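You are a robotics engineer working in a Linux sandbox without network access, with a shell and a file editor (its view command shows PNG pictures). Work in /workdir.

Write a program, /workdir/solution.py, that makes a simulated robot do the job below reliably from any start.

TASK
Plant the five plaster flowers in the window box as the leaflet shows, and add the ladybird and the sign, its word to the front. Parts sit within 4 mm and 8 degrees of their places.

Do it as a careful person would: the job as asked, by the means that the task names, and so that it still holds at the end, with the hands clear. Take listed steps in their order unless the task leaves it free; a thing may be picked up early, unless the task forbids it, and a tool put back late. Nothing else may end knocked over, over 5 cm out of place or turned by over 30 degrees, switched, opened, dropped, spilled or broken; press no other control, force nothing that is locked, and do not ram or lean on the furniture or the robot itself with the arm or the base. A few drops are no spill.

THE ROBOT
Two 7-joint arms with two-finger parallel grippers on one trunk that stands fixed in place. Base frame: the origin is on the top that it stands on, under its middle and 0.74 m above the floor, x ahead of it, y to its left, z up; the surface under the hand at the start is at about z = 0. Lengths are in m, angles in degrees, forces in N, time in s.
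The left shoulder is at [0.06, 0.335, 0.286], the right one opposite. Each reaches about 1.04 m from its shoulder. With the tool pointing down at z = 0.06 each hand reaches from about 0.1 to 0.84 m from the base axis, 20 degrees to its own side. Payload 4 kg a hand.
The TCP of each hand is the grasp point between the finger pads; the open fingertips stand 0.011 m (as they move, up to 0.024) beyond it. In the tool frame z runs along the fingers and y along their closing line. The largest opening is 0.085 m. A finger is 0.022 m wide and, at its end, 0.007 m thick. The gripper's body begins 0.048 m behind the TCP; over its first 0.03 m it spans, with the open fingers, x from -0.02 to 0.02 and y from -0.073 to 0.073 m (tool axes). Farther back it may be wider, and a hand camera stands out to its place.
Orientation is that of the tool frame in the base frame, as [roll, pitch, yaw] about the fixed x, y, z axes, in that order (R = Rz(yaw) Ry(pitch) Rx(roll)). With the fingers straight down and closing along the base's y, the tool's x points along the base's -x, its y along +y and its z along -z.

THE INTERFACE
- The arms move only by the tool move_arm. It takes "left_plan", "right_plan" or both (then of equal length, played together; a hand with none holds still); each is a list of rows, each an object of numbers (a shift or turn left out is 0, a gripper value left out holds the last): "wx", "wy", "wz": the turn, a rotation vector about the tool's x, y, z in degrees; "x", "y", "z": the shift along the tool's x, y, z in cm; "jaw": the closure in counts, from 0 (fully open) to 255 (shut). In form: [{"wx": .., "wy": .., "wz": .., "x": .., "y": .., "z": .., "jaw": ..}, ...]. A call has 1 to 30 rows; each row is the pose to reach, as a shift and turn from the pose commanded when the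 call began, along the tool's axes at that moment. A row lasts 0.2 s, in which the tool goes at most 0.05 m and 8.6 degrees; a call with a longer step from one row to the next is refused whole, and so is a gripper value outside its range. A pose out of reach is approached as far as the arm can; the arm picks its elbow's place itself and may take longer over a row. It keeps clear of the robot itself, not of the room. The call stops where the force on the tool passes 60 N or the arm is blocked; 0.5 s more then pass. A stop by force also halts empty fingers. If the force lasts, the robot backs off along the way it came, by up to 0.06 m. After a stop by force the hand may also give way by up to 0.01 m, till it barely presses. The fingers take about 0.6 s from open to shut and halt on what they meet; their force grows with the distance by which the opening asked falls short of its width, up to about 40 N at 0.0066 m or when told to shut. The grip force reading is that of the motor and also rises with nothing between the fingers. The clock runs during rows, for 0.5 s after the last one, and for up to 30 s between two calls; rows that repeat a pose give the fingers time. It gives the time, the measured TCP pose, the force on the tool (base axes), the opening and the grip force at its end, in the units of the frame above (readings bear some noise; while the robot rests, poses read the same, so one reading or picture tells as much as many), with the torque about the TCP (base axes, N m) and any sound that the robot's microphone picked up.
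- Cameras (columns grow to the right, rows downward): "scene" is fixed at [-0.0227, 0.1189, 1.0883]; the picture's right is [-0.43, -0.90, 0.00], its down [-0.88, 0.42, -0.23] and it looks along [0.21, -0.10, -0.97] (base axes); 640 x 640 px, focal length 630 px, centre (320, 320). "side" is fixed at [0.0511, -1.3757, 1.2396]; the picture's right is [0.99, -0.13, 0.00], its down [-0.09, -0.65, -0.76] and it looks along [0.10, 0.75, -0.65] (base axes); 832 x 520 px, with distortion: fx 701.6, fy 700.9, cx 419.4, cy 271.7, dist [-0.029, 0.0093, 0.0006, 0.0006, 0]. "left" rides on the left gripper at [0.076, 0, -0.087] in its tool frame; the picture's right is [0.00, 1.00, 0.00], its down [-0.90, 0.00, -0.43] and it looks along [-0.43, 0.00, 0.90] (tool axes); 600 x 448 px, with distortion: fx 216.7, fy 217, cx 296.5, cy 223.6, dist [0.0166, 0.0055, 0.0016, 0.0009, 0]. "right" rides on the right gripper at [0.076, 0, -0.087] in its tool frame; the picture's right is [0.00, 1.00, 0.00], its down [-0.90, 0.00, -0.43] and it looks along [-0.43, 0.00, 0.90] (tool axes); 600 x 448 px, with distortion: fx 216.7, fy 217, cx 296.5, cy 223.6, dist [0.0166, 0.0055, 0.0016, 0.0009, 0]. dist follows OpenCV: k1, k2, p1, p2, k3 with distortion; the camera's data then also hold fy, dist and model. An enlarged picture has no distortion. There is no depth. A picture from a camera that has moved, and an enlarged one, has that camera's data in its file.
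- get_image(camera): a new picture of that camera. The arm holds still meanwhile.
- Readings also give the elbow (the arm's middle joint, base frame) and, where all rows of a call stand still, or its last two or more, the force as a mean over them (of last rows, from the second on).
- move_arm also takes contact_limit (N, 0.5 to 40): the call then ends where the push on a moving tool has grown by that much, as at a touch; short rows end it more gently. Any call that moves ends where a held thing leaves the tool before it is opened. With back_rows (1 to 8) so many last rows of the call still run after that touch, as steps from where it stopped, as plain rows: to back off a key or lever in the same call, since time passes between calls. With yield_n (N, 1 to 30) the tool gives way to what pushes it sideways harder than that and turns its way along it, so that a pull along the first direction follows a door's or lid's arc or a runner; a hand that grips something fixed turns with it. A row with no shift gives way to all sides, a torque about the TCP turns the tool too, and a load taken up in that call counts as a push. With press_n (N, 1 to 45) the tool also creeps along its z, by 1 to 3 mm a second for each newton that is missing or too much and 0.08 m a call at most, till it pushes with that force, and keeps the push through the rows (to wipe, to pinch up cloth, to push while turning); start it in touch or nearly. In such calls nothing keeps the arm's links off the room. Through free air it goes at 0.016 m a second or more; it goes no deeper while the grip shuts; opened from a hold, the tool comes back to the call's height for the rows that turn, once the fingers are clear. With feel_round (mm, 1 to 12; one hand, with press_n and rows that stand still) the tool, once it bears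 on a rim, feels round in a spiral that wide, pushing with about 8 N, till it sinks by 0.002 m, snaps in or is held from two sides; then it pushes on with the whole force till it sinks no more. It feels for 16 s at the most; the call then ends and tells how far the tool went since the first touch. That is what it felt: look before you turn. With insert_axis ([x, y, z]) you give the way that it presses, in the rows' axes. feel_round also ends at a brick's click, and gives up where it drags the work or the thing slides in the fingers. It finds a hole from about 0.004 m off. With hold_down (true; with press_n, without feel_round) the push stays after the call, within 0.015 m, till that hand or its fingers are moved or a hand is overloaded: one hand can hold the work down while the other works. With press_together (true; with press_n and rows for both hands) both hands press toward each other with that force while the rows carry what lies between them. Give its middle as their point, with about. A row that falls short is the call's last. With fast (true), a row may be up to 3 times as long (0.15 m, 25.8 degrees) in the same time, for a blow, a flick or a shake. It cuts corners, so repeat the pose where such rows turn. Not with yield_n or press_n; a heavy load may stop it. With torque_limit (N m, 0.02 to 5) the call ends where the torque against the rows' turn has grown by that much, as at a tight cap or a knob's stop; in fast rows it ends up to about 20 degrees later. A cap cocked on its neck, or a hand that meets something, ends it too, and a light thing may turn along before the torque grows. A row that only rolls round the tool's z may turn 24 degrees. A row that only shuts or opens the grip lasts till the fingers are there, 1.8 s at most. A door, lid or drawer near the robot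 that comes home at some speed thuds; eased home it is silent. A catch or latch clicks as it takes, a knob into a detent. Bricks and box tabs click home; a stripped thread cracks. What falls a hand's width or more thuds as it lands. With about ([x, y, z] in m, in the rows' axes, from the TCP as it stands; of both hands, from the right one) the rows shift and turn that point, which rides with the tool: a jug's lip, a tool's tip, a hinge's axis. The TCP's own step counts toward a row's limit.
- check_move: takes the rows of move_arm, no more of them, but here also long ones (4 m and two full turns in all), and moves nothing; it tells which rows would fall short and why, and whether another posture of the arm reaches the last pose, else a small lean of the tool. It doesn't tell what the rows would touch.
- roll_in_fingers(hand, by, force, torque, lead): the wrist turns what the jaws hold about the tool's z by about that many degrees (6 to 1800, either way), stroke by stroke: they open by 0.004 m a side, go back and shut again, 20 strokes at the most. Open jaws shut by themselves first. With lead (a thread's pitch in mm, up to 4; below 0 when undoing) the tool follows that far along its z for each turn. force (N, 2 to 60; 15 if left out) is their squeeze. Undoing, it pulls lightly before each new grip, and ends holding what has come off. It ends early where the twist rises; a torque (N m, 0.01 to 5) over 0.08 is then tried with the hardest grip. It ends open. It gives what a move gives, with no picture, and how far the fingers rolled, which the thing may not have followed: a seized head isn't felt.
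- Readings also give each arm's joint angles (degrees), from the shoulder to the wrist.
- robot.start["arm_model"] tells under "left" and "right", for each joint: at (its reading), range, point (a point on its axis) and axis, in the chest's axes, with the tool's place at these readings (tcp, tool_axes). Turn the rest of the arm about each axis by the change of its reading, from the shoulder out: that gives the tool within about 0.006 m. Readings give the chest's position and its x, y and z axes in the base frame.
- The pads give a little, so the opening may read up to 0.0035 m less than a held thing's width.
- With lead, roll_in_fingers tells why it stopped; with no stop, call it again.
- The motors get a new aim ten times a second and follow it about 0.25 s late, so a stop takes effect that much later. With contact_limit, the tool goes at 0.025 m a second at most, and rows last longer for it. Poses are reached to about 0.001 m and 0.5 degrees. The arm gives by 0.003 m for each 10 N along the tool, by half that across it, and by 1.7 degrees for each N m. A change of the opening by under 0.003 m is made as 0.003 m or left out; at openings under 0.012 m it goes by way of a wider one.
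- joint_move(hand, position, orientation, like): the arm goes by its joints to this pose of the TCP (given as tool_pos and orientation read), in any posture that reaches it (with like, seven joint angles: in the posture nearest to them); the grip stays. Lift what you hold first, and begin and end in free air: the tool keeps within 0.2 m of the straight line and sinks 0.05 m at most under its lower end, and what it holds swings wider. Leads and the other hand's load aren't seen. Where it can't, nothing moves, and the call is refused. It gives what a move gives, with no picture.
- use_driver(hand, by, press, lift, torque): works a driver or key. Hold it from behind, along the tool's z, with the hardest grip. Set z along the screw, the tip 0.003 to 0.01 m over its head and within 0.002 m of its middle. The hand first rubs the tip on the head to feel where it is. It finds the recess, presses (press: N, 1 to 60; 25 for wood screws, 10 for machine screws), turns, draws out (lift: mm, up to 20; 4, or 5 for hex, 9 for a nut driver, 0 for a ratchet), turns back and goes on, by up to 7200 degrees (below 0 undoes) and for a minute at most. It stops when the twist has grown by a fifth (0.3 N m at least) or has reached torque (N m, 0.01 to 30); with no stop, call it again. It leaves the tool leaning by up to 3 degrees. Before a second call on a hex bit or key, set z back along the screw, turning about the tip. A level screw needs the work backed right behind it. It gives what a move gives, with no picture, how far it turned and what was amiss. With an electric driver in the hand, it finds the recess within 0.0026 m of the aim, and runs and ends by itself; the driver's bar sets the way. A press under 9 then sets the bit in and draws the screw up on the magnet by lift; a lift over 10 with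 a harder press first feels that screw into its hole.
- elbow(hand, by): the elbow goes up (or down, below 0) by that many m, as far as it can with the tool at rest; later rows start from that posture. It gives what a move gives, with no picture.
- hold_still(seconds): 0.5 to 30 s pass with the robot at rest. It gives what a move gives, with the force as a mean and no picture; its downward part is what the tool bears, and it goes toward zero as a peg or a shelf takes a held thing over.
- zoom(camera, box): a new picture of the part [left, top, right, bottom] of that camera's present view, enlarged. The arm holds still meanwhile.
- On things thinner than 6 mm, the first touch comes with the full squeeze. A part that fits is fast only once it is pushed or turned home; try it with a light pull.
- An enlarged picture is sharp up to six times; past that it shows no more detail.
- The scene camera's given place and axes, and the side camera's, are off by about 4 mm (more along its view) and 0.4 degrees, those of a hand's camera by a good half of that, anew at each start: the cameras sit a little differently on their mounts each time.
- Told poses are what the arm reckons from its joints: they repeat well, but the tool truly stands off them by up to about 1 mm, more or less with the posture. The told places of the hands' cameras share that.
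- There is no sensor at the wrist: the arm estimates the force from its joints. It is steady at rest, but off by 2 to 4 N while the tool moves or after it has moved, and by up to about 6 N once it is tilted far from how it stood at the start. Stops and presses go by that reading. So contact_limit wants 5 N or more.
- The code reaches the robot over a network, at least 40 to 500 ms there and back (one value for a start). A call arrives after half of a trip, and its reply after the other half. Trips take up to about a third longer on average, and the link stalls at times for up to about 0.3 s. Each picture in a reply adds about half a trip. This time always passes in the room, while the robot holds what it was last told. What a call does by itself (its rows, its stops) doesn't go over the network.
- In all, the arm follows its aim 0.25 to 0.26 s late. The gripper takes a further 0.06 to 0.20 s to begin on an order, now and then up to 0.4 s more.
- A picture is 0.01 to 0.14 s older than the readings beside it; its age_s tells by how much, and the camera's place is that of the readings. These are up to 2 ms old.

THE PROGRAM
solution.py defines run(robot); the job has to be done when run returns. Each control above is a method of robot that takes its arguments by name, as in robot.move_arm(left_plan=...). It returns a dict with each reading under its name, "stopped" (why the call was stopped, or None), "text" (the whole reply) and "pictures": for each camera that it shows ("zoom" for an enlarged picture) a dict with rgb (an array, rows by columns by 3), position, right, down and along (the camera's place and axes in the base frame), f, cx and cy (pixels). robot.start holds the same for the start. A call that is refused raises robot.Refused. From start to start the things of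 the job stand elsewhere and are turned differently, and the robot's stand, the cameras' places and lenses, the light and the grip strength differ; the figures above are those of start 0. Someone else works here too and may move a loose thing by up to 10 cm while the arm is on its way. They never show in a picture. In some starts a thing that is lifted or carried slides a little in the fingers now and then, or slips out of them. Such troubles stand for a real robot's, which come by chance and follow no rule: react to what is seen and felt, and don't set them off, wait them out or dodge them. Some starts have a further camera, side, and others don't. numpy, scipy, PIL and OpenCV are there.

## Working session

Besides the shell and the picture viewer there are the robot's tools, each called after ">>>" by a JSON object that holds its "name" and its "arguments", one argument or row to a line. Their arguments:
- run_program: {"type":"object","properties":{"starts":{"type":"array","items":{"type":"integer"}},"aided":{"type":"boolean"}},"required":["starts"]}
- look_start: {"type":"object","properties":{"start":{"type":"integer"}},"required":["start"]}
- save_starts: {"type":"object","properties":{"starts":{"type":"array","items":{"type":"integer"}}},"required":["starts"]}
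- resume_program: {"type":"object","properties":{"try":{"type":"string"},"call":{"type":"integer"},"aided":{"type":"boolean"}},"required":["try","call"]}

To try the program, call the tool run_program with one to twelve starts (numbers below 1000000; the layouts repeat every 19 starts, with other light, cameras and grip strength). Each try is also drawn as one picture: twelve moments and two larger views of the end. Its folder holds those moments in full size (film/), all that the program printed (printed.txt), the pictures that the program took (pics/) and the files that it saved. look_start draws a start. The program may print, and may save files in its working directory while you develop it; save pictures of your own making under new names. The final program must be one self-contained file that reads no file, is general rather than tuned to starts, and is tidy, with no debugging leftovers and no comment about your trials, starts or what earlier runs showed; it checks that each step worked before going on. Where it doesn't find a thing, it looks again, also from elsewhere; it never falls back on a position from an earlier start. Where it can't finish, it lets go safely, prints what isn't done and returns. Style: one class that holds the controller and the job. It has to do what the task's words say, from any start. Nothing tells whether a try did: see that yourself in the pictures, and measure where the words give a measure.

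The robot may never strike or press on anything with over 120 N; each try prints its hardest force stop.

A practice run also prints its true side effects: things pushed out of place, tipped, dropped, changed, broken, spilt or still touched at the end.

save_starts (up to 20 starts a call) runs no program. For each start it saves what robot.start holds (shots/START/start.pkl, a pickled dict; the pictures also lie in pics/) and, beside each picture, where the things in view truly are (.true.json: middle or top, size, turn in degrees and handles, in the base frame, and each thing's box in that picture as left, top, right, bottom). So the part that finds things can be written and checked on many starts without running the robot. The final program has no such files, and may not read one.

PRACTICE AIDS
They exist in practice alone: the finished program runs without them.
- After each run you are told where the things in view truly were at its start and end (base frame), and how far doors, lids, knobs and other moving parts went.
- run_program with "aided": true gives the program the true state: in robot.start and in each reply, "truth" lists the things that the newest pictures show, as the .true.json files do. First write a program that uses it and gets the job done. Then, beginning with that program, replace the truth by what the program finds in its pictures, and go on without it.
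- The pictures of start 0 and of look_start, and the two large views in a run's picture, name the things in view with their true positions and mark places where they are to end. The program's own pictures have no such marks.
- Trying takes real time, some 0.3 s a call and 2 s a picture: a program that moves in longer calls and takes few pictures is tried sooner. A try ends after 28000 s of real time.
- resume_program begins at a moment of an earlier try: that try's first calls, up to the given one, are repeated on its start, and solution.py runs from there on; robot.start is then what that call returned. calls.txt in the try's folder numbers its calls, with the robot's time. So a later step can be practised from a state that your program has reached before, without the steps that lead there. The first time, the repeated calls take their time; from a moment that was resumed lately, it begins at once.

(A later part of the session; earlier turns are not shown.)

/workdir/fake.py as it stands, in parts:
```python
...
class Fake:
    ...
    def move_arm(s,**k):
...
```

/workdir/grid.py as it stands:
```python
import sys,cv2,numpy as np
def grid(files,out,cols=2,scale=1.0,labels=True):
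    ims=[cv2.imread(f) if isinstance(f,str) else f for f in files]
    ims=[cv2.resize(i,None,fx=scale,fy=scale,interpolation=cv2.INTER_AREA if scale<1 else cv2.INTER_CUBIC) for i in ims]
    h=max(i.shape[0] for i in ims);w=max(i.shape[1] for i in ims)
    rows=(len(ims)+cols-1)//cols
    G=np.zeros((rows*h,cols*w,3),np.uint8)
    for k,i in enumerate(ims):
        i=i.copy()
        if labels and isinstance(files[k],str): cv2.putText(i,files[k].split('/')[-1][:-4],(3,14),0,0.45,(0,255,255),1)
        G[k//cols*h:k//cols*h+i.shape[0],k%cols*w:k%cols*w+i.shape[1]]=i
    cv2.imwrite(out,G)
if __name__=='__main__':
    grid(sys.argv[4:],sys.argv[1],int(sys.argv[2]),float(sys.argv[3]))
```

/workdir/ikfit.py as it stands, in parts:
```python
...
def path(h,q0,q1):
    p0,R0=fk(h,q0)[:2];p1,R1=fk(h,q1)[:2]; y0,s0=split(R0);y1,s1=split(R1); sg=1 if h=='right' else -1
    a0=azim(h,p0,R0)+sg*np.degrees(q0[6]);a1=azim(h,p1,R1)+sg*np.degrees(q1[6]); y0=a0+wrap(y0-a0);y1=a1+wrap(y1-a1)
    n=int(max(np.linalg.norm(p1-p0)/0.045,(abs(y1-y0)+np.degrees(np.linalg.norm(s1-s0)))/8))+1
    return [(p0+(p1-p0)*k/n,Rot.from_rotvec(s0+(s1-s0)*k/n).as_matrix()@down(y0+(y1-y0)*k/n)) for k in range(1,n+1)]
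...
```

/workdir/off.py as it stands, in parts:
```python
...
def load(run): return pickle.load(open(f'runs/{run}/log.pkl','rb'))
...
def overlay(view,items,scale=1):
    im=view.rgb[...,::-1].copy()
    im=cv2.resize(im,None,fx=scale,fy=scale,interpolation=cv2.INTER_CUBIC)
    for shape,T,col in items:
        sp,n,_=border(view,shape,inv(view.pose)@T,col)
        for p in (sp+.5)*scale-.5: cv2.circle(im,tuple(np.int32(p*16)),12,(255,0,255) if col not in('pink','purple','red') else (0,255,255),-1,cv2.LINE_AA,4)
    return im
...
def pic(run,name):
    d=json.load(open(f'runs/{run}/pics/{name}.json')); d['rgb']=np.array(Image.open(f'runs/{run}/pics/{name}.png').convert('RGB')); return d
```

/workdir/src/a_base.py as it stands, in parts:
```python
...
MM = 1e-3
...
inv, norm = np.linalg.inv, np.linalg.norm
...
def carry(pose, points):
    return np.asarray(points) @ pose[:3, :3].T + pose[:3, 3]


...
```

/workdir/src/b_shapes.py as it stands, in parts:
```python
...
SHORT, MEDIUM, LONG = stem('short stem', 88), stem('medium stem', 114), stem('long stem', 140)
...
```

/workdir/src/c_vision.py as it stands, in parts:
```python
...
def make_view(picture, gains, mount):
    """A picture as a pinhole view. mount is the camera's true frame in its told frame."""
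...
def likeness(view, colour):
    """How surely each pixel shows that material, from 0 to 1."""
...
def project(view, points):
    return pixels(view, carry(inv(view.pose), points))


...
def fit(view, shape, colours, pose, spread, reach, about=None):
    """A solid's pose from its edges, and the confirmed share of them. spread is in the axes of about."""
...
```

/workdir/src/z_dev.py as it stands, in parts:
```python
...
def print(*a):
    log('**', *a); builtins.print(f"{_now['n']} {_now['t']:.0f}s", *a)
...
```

```bash
cd /workdir && cat fake.py; sed -n 1,200p runs/017_start14/log.txt | sed 's/ q \[[^]]*\]//; s/  */ /g' | cut -c1-170 | sed -n 60,125p
```

```text
import sys,time
from off import *
exec(open('src/e_job.py').read())
from a2 import truth
class Fake:
    class Refused(Exception): pass
    def __init__(s,i):
        s.start=start(i); s.st=dict(s.start); s.m={h:arm_model(s.start,h) for h in HANDS}; s.t=0; s.w=None
    def put(s,h,T,q):
        s.st=dict(s.st); s.st[h+'_tool_pos']=T[:3,3].tolist(); s.st[h+'_orientation']=Rotation.from_matrix(T[:3,:3]).as_euler('xyz',degrees=True).tolist(); s.st[h+'_joint angles']=list(q); s.st['stopped']=None
        return s.st
    def move_arm(s,**k):
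        h='left' if 'left_plan' in k else 'right'; rows=k[h+'_plan']; T0=toolpose(s.st,h); q=s.st[h+'_joint angles']
        if 'jaw' in rows[0]:
            w=.0852-rows[0]['jaw']*.000334; s.st=dict(s.st); s.st[h+'_width']=w+.008 if s.w=='grip' and w<s.st[h+'_width']-.015 and s.low else w; s.t+=1.2; return s.st
        for r in rows[::3]+rows[-1:]:
            T=T0@nudge([r['x']/100,r['y']/100,r['z']/100,r['wx']*DEG,r['wy']*DEG,r['wz']*DEG]); q,c=follow(s.m[h],[q],T[None]); q=q[0]
        if np.isinf(c[0]): print('      !! limit',h,q.round())
        s.t+=.5+.2*len(rows); s.low='contact_limit' in k
        return s.put(h,T,q)
    def joint_move(s,hand,position,orientation,like):
        s.t+=1.5+abs(np.array(like)-s.st[hand+'_joint angles']).max()/22; s.low=False
        return s.put(hand,frame(*position,*orientation[::-1]),like)
class W(WindowBox):
    def look(s,*a,**k): return None
    def measure(s,p,h): return True
    def measure_load(s,v): pass
    def measure_place(s,v,step): return s.goal(step)
    def planter_stands(s,h): return True
    def lower(s,r):
        s.move(r.hand,r.entry,raised(r.low,early_release(r))); return True
    def cheapest(s,plans):
        c,r=super().cheapest(plans)
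        if r is not None:
            lean=np.degrees(np.arccos(np.clip(-r.low[2,2],-1,1)))
            s.note+=f' [{r.hand[0]} c{c:.1f} t{r.crowding:.1f} l{lean:.0f} w{r.grip.width*1e3:.0f}'+(f' e{early_release(r)*1e3:.0f}' if early_release(r) else '')+']'
            s.worst=max(s.worst,c)
        else: s.note+=' [none]'; s.worst=99
        return c,r
    def travel(s,hand,goal,posture):
        s.tt=[]; super().travel(hand,goal,posture)
    def put_aside(s): s.note+=' ASIDE'; super().put_aside()
NAMES={'red rose head':ROSE,'yellow daisy head':YELLOW,'pink daisy head':PINK,'purple bud head':BUD,'blue star flower head':STAR,'leaf pair':LEAF}
def setup(i,cls=W):
    f=Fake(i); w=cls(f); T=truth(i); f.w='grip'; f.low=False; w.note=''; w.worst=0
    P=[t for t in T if 'planter' in t['name']][0]; L=[t for t in T if t['name']=='long stem'][0]
    w.shift(w.planter,frame(*P['centre'][:2],0,P['yaw'])); w.shift(w.rack,frame(*L['centre'][:2],0,L['yaw'])@frame(.035,-.072))
    for t in T:
        if t['name'] in NAMES:
            p=[p for p in w.missing() if p.kind is NAMES[t['name']]][0]; p.pose=frame(*t['centre'][:2],0,t['yaw'])
    rose=[p for p in w.parts if p.kind is ROSE][0]; best=(0,None)
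    for v in w.views.values():
        for m,t in patches(v,'red',.012,4e-4,16e-4):
            if norm(m[:2]-rose.pose[:2,3])>.035 and t>.2:
                p,o,sh=recognise(v,LADYBIRD.shape,['red'],frame(*m[:2]),[0,90,180,270],.01)
                if o>best[0]: best=(o,p)
    [p for p in w.parts if p.kind is LADYBIRD][0].pose=best[1]
    w.map_others(list(w.views.values()))
    return f,w
if __name__=='__main__':
  for i in map(int,sys.argv[1:]):
    f,w=setup(i); t0=time.time(); print('== layout',i,'others',len(w.others),'lady',w.parts[6].pose[:2,3])
    for step in w.steps:
        w.note=''; w.worst=0; w.carry_out(step)
        if w.worst>2.5 or len(sys.argv)==2: print(f'  {step.kind.name:13s}',w.note)
    print(f'  cpu {time.time()-t0:.0f} sim {f.t:.0f}',[s.kind.name for s in w.steps if not s.part])
 66 164.0 mv l [270.6 212.7 138.2] [-179.9, -15.2, -176.3] F [-1.9, -0.2, 1.2] w 63.7 24.0
 67 164.0 loose sign (-1.0 1.0 0.8 | 0.5 0.5 0.3) 0.78
 67 164.0 load (-0.3 0.2 -0.0 | -0.0 0.1 0.2) tool axes (0.2 -0.3 0.0 | 0.0 -0.0 0.2) [0.77]
 67 164.0 place [253.6 209.9 28.0 y-86.7 lean0.1] planter [292.9 152.1 0.0 y-86.7 lean0.0] rel (1.6 -0.6 -1.0 | -0.1 -0.0 -0.2) [0.49]
 68 167.6 feel l [255.5 210. 79. ] [-179.9, -15.2, -176.9] F [-1.5, 1.0, 1.4] w 63.7 24.5
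 69 170.2 feel l [255.2 209.8 65.4] [-179.9, -15.2, -176.9] F [-1.0, -0.1, 2.4] w 63.7 23.8 stopped in row 10 (left hand): TOUCH
 69 170.2 LOWER True off (-0.1 0.0 1.9 | -0.0 0.0 0.1) early 0.0
 70 170.2 stands True [0.4]
 71 171.4 jaw l [255.2 209.8 65.4] [-179.9, -15.2, -176.9] F [-1.1, -0.2, 1.8] w 77.5 0.0
 72 172.5 mv l [255.1 209.8 79.6] [-179.9, -15.2, -176.8] F [-2.0, -0.6, -0.2] w 77.5 0.1
 73 173.7 mv l [271. 210.9 137.3] [-179.9, -15.1, -176.8] F [-2.2, 0.5, -0.3] w 77.5 0.1
 74 173.7 measure sign True [253.6 210.2 28.0 y-86.7 lean0.1] (-0.3 0.1 0.0 | 0.0 0.0 0.0) [1.0, 0.99, 0.99]
 74 173.7 done sign (-0.3 0.1 -1.0 | -0.1 -0.0 0.0)
 74 173.7 ===== long stem x 0 cpu 21
 74 173.7 plan 0.12 ('left', '[387.6 497.8 144.6 y-116.2 lean0.0]', 'w 10 tight 0.00')
 75 175.7 mv l [270.9 210.4 201.3] [-179.9, -15.1, -176.9] F [-2.0, 0.4, -0.6] w 77.5 0.1
 76 178.3 jm l [387.5 498.4 321.8] [-179.8, -0.2, -116.1] F [-1.7, -1.2, 0.3] w 77.5 0.1
 77 180.1 mv l [387.7 497.7 239.4] [-179.9, -0.2, -116.2] F [-1.8, -0.5, 1.3] w 77.5 0.0
 78 180.1 measure long stem True [388.6 494.1 8.0 y-115.7 lean0.1] (2.9 2.5 0.0 | 0.0 0.1 0.5) [0.84, 0.84]
 79 181.7 jaw l [387.8 497.7 239.6] [-179.8, -0.2, -116.2] F [-1.8, -0.5, 1.3] w 24.0 0.0
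 80 186.7 feel l [388.3 493.5 144.3] [-179.9, -0.2, -115.7] F [-0.8, -0.8, 1.0] w 24.0 0.1
 81 187.8 jaw l [388.3 493.5 144.4] [-179.8, 0.3, -115.7] F [-0.2, 0.7, 1.3] w 10.0 23.4
 82 189.2 mv l [388.4 494.1 179.9] [-179.8, 0.4, -115.7] F [-1.1, 0.9, -0.9] w 10.0 24.0
 83 190.6 mv l [387.8 493.7 239.3] [179.8, 0.0, -115.7] F [-0.8, -0.2, 0.1] w 10.0 24.1
 83 190.6 plan 0.07 ('left', '[314.5 153.4 152.4 y168.3 lean0.2]', 'w 10 tight 0.00')
 84 192.1 mv l [388.3 493.8 322.2] [179.9, 0.1, -115.7] F [-0.8, 0.0, -0.3] w 10.0 23.3
 85 195.5 jm l [313.5 153.3 321.5] [-179.8, 0.2, 168.3] F [-0.7, 0.0, -0.2] w 10.0 23.9
 86 197.2 mv l [314. 153.4 240.9] [-179.8, 0.1, 168.4] F [-1.2, 0.3, 0.6] w 10.0 23.8
 87 197.2 loose long stem (-2.0 0.8 3.8 | 0.2 0.8 -1.1) 0.98
 87 197.2 load (0.8 -0.5 -0.2 | 0.0 0.1 -0.0) tool axes (-1.0 -0.5 -0.2 | -0.0 0.1 -0.0) [0.94]
 87 197.2 place [314.5 153.1 15.5 y-86.7 lean0.0] planter [292.6 151.9 0.0 y-86.7 lean0.0] rel (0.2 -0.3 -0.5 | -0.0 0.0 0.0) [0.89]
 88 200.7 feel l [314.6 152.8 181.3] [-179.8, 0.2, 168.4] F [-1.9, 0.9, 1.3] w 10.0 23.5
 89 204.2 feel l [314.9 152.8 152.1] [-179.9, 0.2, 168.4] F [-1.3, -0.8, 2.0] w 10.0 23.8 stopped in row 15 (left hand): TOUCH
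 89 204.2 LOWER True off (-0.0 0.0 0.0 | 0.1 0.1 0.1) early 0.0
 90 204.2 stands True [0.75]
 91 205.4 jaw l [314.9 152.8 152. ] [-179.9, 0.2, 168.4] F [-1.4, -1.3, 1.3] w 24.0 0.0
 92 206.8 mv l [315.2 152.3 181.3] [-179.9, 0.2, 168.4] F [-1.3, 0.2, 0.0] w 24.0 0.2
 93 208.1 mv l [314.3 152.3 241. ] [-179.9, 0.2, 168.4] F [-1.8, 0.2, -1.2] w 24.0 0.1
 94 208.1 measure long stem True [314.6 153.1 15.5 y-86.8 lean0.2] (0.0 0.0 -0.0 | 0.2 -0.1 -0.1) [0.97, 0.96]
 94 208.1 done long stem (0.0 0.0 -0.5 | 0.2 -0.1 -0.1)
 94 208.1 ===== medium stem x -60 cpu 22
 94 208.1 plan 0.17 ('left', '[356.8 435.0 118.6 y-116.2 lean0.0]', 'w 10 tight 0.00')
 95 211.3 jm l [355.8 435.4 295.1] [-179.8, 0.0, -116.2] F [-0.3, -0.3, -0.2] w 24.0 0.1
 96 213.1 mv l [356.5 434.8 214. ] [180.0, 0.0, -116.3] F [-0.8, -0.4, 1.0] w 24.0 0.1
 97 213.1 measure medium stem True [357.4 431.3 8.0 y-117.3 lean0.2] (3.0 2.2 0.0 | 0.0 0.2 -1.1) [0.82, 0.84]
 98 214.0 jaw l [356.5 434.8 214. ] [180.0, 0.0, -116.3] F [-0.8, -0.3, 1.0] w 24.0 0.0
 99 219.0 feel l [357. 430.6 118.8] [179.9, -0.1, -117.3] F [-1.1, 0.3, 1.0] w 24.0 0.0
 100 220.2 jaw l [357.2 430.7 118.8] [-180.0, 0.2, -117.3] F [-0.5, -1.1, 1.4] w 10.0 24.3
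 101 221.5 mv l [356.9 431.1 153.4] [179.9, 0.2, -117.3] F [-1.4, -0.6, -1.6] w 10.0 23.5
 102 222.9 mv l [357.4 431.4 213.9] [179.9, 0.2, -117.3] F [-0.4, -0.3, -1.7] w 10.0 23.6
 102 222.9 plan 0.06 ('left', '[310.9 212.7 126.8 y-116.7 lean0.0]', 'w 10 tight 0.00')
 103 224.4 mv l [357. 430.6 295.5] [179.9, 0.2, -117.3] F [-1.2, 0.6, -0.9] w 10.0 24.0
 104 227.4 jm l [310.3 212.1 295.8] [-179.8, 0.1, -116.7] F [-0.9, 0.5, -0.5] w 10.0 23.6
 105 229.2 mv l [310.5 211.9 215.6] [180.0, 0.0, -116.7] F [-0.6, -0.2, 1.8] w 10.0 23.5
 106 229.2 loose medium stem (-2.4 1.0 4.0 | 0.2 1.2 0.5) 0.92
 106 229.2 load (0.8 -0.7 -0.2 | 0.0 0.0 0.1) tool axes (-0.9 -0.8 -0.2 | -0.0 0.0 0.1) [0.97]
 106 229.2 place [311.2 212.9 16.0 y-86.9 lean0.0] planter [292.5 151.8 0.0 y-86.9 lean0.0] rel (0.1 0.1 0.0 | -0.0 0.0 -0.2) [0.7]
 107 232.6 feel l [311.6 213.2 155.8] [180.0, 0.0, -116.7] F [-2.2, -0.2, 1.4] w 10.0 23.5
 108 235.9 feel l [312.3 212.7 126.8] [-179.9, 0.0, -116.7] F [0.3, -0.4, 1.6] w 10.0 23.4 stopped in row 14 (left hand): TOUCH
 108 235.9 LOWER True off (0.2 0.6 -0.2 | 0.2 0.0 0.2) early 0.0
 109 235.9 stands True [0.75]
 110 237.1 jaw l [312.3 212.7 126.8] [-179.9, 0.0, -116.7] F [-0.1, 0.0, 0.9] w 23.5 0.2
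 111 238.4 mv l [311.8 212.7 155.9] [-179.9, 0.0, -116.7] F [-2.0, -0.3, -0.6] w 23.5 0.0
 112 239.8 mv l [311.8 213.2 215.5] [-179.9, 0.0, -116.7] F [-2.3, -0.1, 0.2] w 23.5 0.1
 113 239.8 measure medium stem True [311.2 213.7 16.0 y-87.3 lean0.2] (-0.7 0.0 -0.0 | 0.1 0.2 -0.5) [0.96, 0.98]
 113 239.8 done medium stem (-0.7 0.0 0.0 | 0.1 0.2 -0.5)
```

```bash
cd /workdir && ls runs/017_start14/pics | tr '\n' ' ' | cut -c1-2500; cat > m14.py <<'E'
from off import *
import glob,sys
def hover(run,n):
    hv=pickle.load(open(f'runs/{run}/hover{n}.pkl','rb'))
    for f in sorted(glob.glob(f'runs/{run}/pics/*_zoom.json')):
        d=json.load(open(f))
        if abs(d['f']-hv['focal'])<.2 and norm(np.array(d['position'])-hv['told'][:3,3])<1e-5: return hv,os.path.basename(f)[:-5]
if __name__=='__main__':
    out=[]
    for run,n,K in [('017_start14',87,LONG),('017_start14',144,SHORT),('017_start6',160,MEDIUM)]:
        hv,name=hover(run,n); v=make_view(pic(run,name),hv['gains'],inv(hv['told'])@hv['pose']); tool=hv['tool']; pose=tool@inv(hv['grip'])
        f,s=fit(v,K.shape,['green'],pose,[.003,.003,0,0,0,0],2*MM,tool)
        im=overlay(v,[(K.shape,f,'green')],2); lk=cv2.resize(np.uint8(likeness(v,'green')*255),None,fx=2,fy=2)
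        c=int(project(v,carry(f,[0,0,.05]))[0]*2)
        out+= [np.uint8(np.clip((im[:,c-110:c+110]/255.)**.6*255,0,255)),np.dstack([lk[:,c-110:c+110]]*3)]
    cv2.imwrite('v/a.png',np.hstack([np.pad(o,((0,900-len(o)),(0,0),(0,0))) for o in out]))
E
python m14.py
```

```text
000_left.json 000_left.png 000_right.json 000_right.png 000_scene.json 000_scene.png 000_side.json 000_side.png 004_left.json 004_left.png 007_left.json 007_left.png 010_left.json 010_left.png 013_left.json 013_left.png 018_right.json 018_right.png 021_right.json 021_right.png 024_right.json 024_right.png 027_right.json 027_right.png 030_scene.json 030_scene.png 031_side.json 031_side.png 032_scene.json 032_scene.png 033_zoom.json 033_zoom.png 034_zoom.json 034_zoom.png 035_zoom.json 035_zoom.png 036_zoom.json 036_zoom.png 037_zoom.json 037_zoom.png 038_zoom.json 038_zoom.png 039_zoom.json 039_zoom.png 040_zoom.json 040_zoom.png 041_zoom.json 041_zoom.png 042_zoom.json 042_zoom.png 043_zoom.json 043_zoom.png 045_zoom.json 045_zoom.png 049_zoom.json 049_zoom.png 061_zoom.json 061_zoom.png 065_right.json 065_right.png 069_zoom.json 069_zoom.png 076_zoom.json 076_zoom.png 087_zoom.json 087_zoom.png 090_left.json 090_left.png 095_zoom.json 095_zoom.png 099_zoom.json 099_zoom.png 110_zoom.json 110_zoom.png 114_left.json 114_left.png 118_zoom.json 118_zoom.png 121_zoom.json 121_zoom.png 131_zoom.json 131_zoom.png 135_left.json 135_left.png 139_zoom.json 139_zoom.png 143_zoom.json 143_zoom.png 153_zoom.json 153_zoom.png 156_left.json 156_left.png 160_zoom.json 160_zoom.png 164_zoom.json 164_zoom.png 174_zoom.json 174_zoom.png 177_left.json 177_left.png 181_zoom.json 181_zoom.png 186_zoom.json 186_zoom.png 196_zoom.json 196_zoom.png 199_left.json 199_left.png 200_scene.json 200_scene.png 204_zoom.json 204_zoom.png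 208_zoom.json 208_zoom.png 218_zoom.json 218_zoom.png 222_left.json 222_left.png 227_zoom.json 227_zoom.png 230_zoom.json 230_zoom.png 240_zoom.json 240_zoom.png 244_left.json 244_left.png 248_zoom.json 248_zoom.png 252_zoom.json 252_zoom.png 261_zoom.json 261_zoom.png 266_left.json 266_left.png 270_zoom.json 270_zoom.png 274_zoom.json 274_zoom.png 293_zoom.json 293_zoom.png 302_zoom.json 302_zoom.png 308_right.json 308_right.png 312_zoom.json 312_zoom.png 317_zoom.json 317_zoom.png 342_zoom.json 342_zoom.png 352_zoom.json 352_zoom.png 357_right.json 357_right.png 361_zoom.json 361_zoom.png 366_zoom.json 366_zoom.png 375_zoom.json 375_zoom.png 378_right.json 378_right.png 382_zoom.json 382_zoom.png 387_zoom.json 387_zoom.png 396_zoom.json 396_zoom.png 399_right.json 399_right.png 403_zoom.json 403_zoom.png 407_zoom.json 407_zoom.png 416_zoom.json 416_zoom.png 419_right.json 419_right.png 423_zoom.json 423_zoom.png 428_zoom.json 428_zoom.png 437_zoom.json
```

View /workdir/v/a.png

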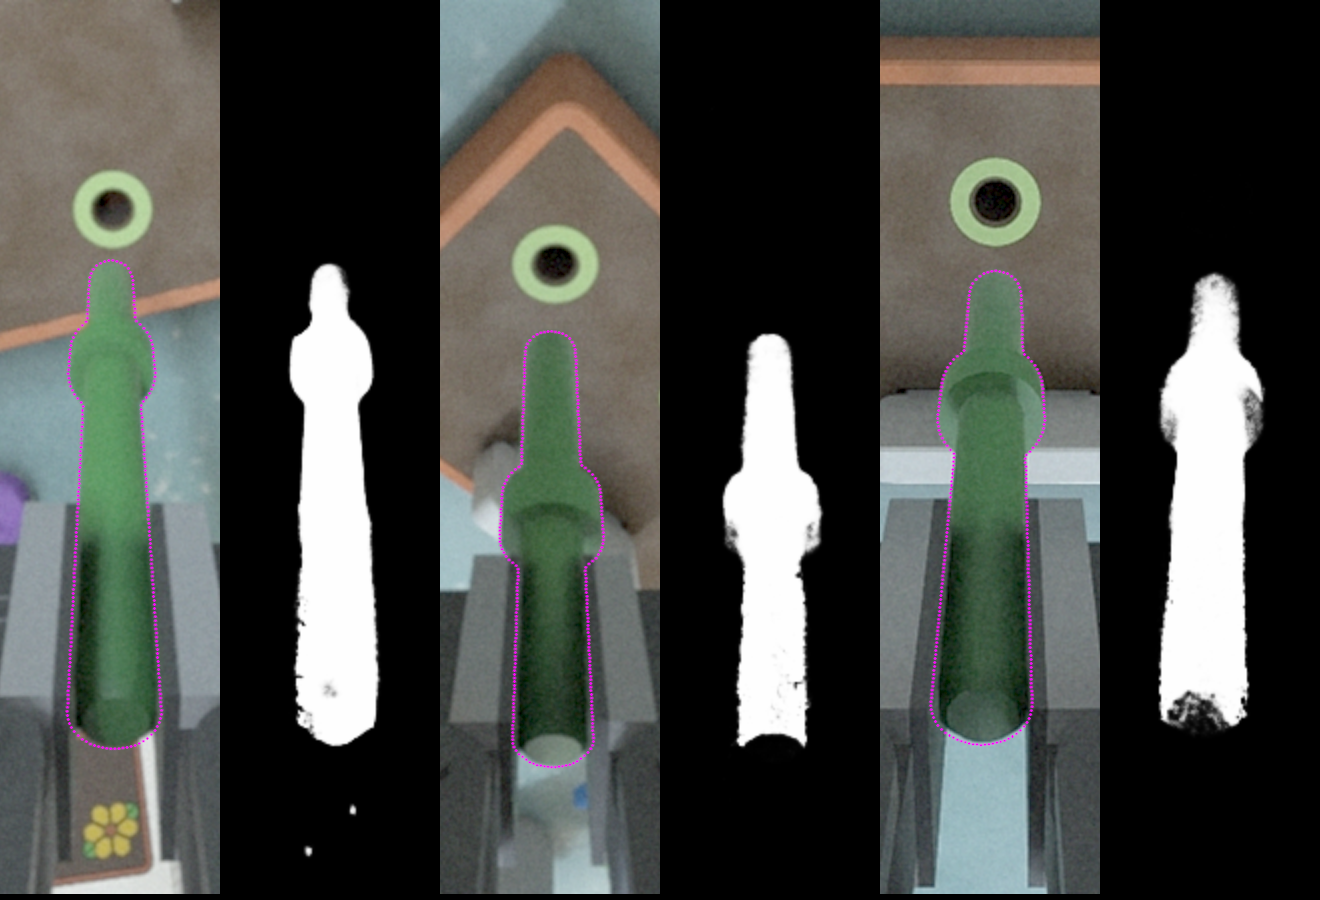

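```bash
cd /workdir && cat > solution.py <<'E'
import numpy as np
from scipy.spatial.transform import Rotation as R
np.set_printoptions(precision=1, suppress=True, linewidth=200)
H='left'
def pose(r):
    p=np.eye(4); p[:3,:3]=R.from_euler('xyz',r[H+'_orientation'],degrees=True).as_matrix(); p[:3,3]=r[H+'_tool_pos']; return p
def gap(a,b):
    s=np.linalg.inv(a)@b; return np.r_[s[:3,3],R.from_matrix(s[:3,:3]).as_rotvec()]
def T(x=0,y=0,z=0):
    p=np.eye(4); p[:3,3]=np.array([x,y,z])*1e-3; return p
def run(robot):
    f=open('log.txt','w',buffering=1)
    r=robot.move_arm(left_plan=[{'x':0}])
    S=dict(C=pose(r),r=r)
    def go(*goals,**k):
        rows=[dict(zip(('x','y','z','wx','wy','wz'),map(float,np.r_[g[:3]*100,np.degrees(g[3:])]))) for g in [gap(S['C'],p) for p in goals]]
        S['r']=robot.move_arm(left_plan=rows,**k); S['C']=goals[-1]
        m=pose(S['r']); C=S['C']
        return ((m[:3,3]+m[:3,2]*.1366)-(C[:3,3]+C[:3,2]*.1366))*1e3
    B=T(z=-30)@S['C']; go(B,B)
    offs=[(0,0),(.6,.3),(1.2,-.4),(.4,-.9),(-.3,-.2),(-.9,.5)]
    for name,via in [('direct',[]),('updown',[(0,0,8),(0,0,4)]),('side',[(3,3,8),(0,0,4)]),('side2',[(4,4,6),(2,2,5),(1,1,4),(0,0,2)])]:
        for o in offs:
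            G=T(*o)@B
            e=go(*[T(*v)@G for v in via],G,G)
            print(name,o,e,file=f)
        e=go(*[T(z=-2*k)@G for k in (1,2,3,3)]); print('   then down',e,file=f)
        go(B,B)
E
```

```text
(no output)
```

>>> {"name": "resume_program", "arguments": {
  "try": "017_start6",
  "call": 91
}}

```text
start 6: the program ran to its end; ended at 248 s after 34 calls; force stops 0; side effects: wb stem2 is still touched; picture: runs/019_start6/film.png
truly, at the start (base frame, m): plaster planter middle [0.365, 0.036, 0.023], turned -91.0 degrees; short stem middle [0.32, 0.322, 0.052], turned -79.0 degrees; leaf pair middle [0.48, 0.028, 0.007], turned 19.0 degrees; yellow daisy head middle [0.155, 0.036, 0.011], turned -17.0 degrees; medium stem middle [0.42, 0.305, 0.065], turned -79.0 degrees; leaf pair middle [0.474, 0.133, 0.007], turned 165.0 degrees; purple bud head middle [0.408, -0.195, 0.012], turned 173.0 degrees; long stem middle [0.407, 0.374, 0.078], turned -79.0 degrees; leaf pair middle [0.234, -0.259, 0.007], turned 31.0 degrees; red rose head middle [0.22, -0.178, 0.012], turned 139.0 degrees; medium stem middle [0.358, 0.365, 0.065], turned -79.0 degrees; leaf pair middle [0.165, -0.077, 0.007], turned -128.0 degrees; blue star flower head middle [0.471, -0.316, 0.011], turned 57.0 degrees; short stem middle [0.371, 0.296, 0.052], turned -79.0 degrees; leaf pair middle [0.164, 0.153, 0.007], turned -32.0 degrees; pink daisy head middle [0.586, -0.282, 0.011], turned -94.0 degrees
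truly, at the end (base frame, m): plaster planter middle [0.364, 0.036, 0.023], turned -92.0 degrees; short stem middle [0.32, 0.322, 0.052], turned -79.0 degrees; leaf pair middle [0.48, 0.028, 0.007], turned 19.0 degrees; yellow daisy head middle [0.155, 0.036, 0.011], turned -17.0 degrees; medium stem middle [0.42, 0.306, 0.065], turned -79.0 degrees; leaf pair middle [0.474, 0.133, 0.007], turned 165.0 degrees; purple bud head middle [0.408, -0.195, 0.012], turned 173.0 degrees; long stem middle [0.388, 0.033, 0.145], turned -166.0 degrees; leaf pair middle [0.234, -0.259, 0.007], turned 31.0 degrees; red rose head middle [0.22, -0.178, 0.012], turned 139.0 degrees; medium stem middle [0.357, 0.365, 0.065], turned -79.0 degrees; leaf pair middle [0.165, -0.077, 0.007], turned -128.0 degrees; blue star flower head middle [0.471, -0.316, 0.011], turned 57.0 degrees; short stem middle [0.371, 0.296, 0.052], turned -79.0 degrees; leaf pair middle [0.164, 0.153, 0.007], turned -32.0 degrees; pink daisy head middle [0.586, -0.282, 0.011], turned -94.0 degrees
```

```bash
cd /workdir; cat runs/019*/log.txt
```

```text
direct (0, 0) [0.1 0.3 0.2]
direct (0.6, 0.3) [0.5 0.  0. ]
direct (1.2, -0.4) [-0.2  0.6  0.1]
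direct (0.4, -0.9) [0.4 0.  0.1]
direct (-0.3, -0.2) [0.4 0.5 0.1]
direct (-0.9, 0.5) [0.2 0.4 0. ]
   then down [-0.1  0.3  0.3]
updown (0, 0) [-0.4  0.7  0.2]
updown (0.6, 0.3) [-0.2  0.7  0.4]
updown (1.2, -0.4) [0.1 0.6 0.4]
updown (0.4, -0.9) [-0.1  0.4  0.7]
updown (-0.3, -0.2) [0.3 0.6 0.2]
updown (-0.9, 0.5) [-0.2  0.2  0.5]
   then down [-0.2  0.3  0.2]
side (0, 0) [0.7 0.2 0.6]
side (0.6, 0.3) [-0.1  0.4  0.4]
side (1.2, -0.4) [0.4 0.4 0.6]
side (0.4, -0.9) [0.2 0.1 0.8]
side (-0.3, -0.2) [0.3 0.2 0.3]
side (-0.9, 0.5) [0.1 0.6 0.2]
   then down [-0.3  0.7  0.1]
side2 (0, 0) [0.3 0.2 0.6]
side2 (0.6, 0.3) [0.7 0.5 0.7]
side2 (1.2, -0.4) [ 0.1  0.4 -0.1]
side2 (0.4, -0.9) [ 0.1 -0.1  0.3]
side2 (-0.3, -0.2) [-0.4  0.7  0.3]
side2 (-0.9, 0.5) [-0.4  0.6  0. ]
   then down [-0.5  0.7  0.4]
```

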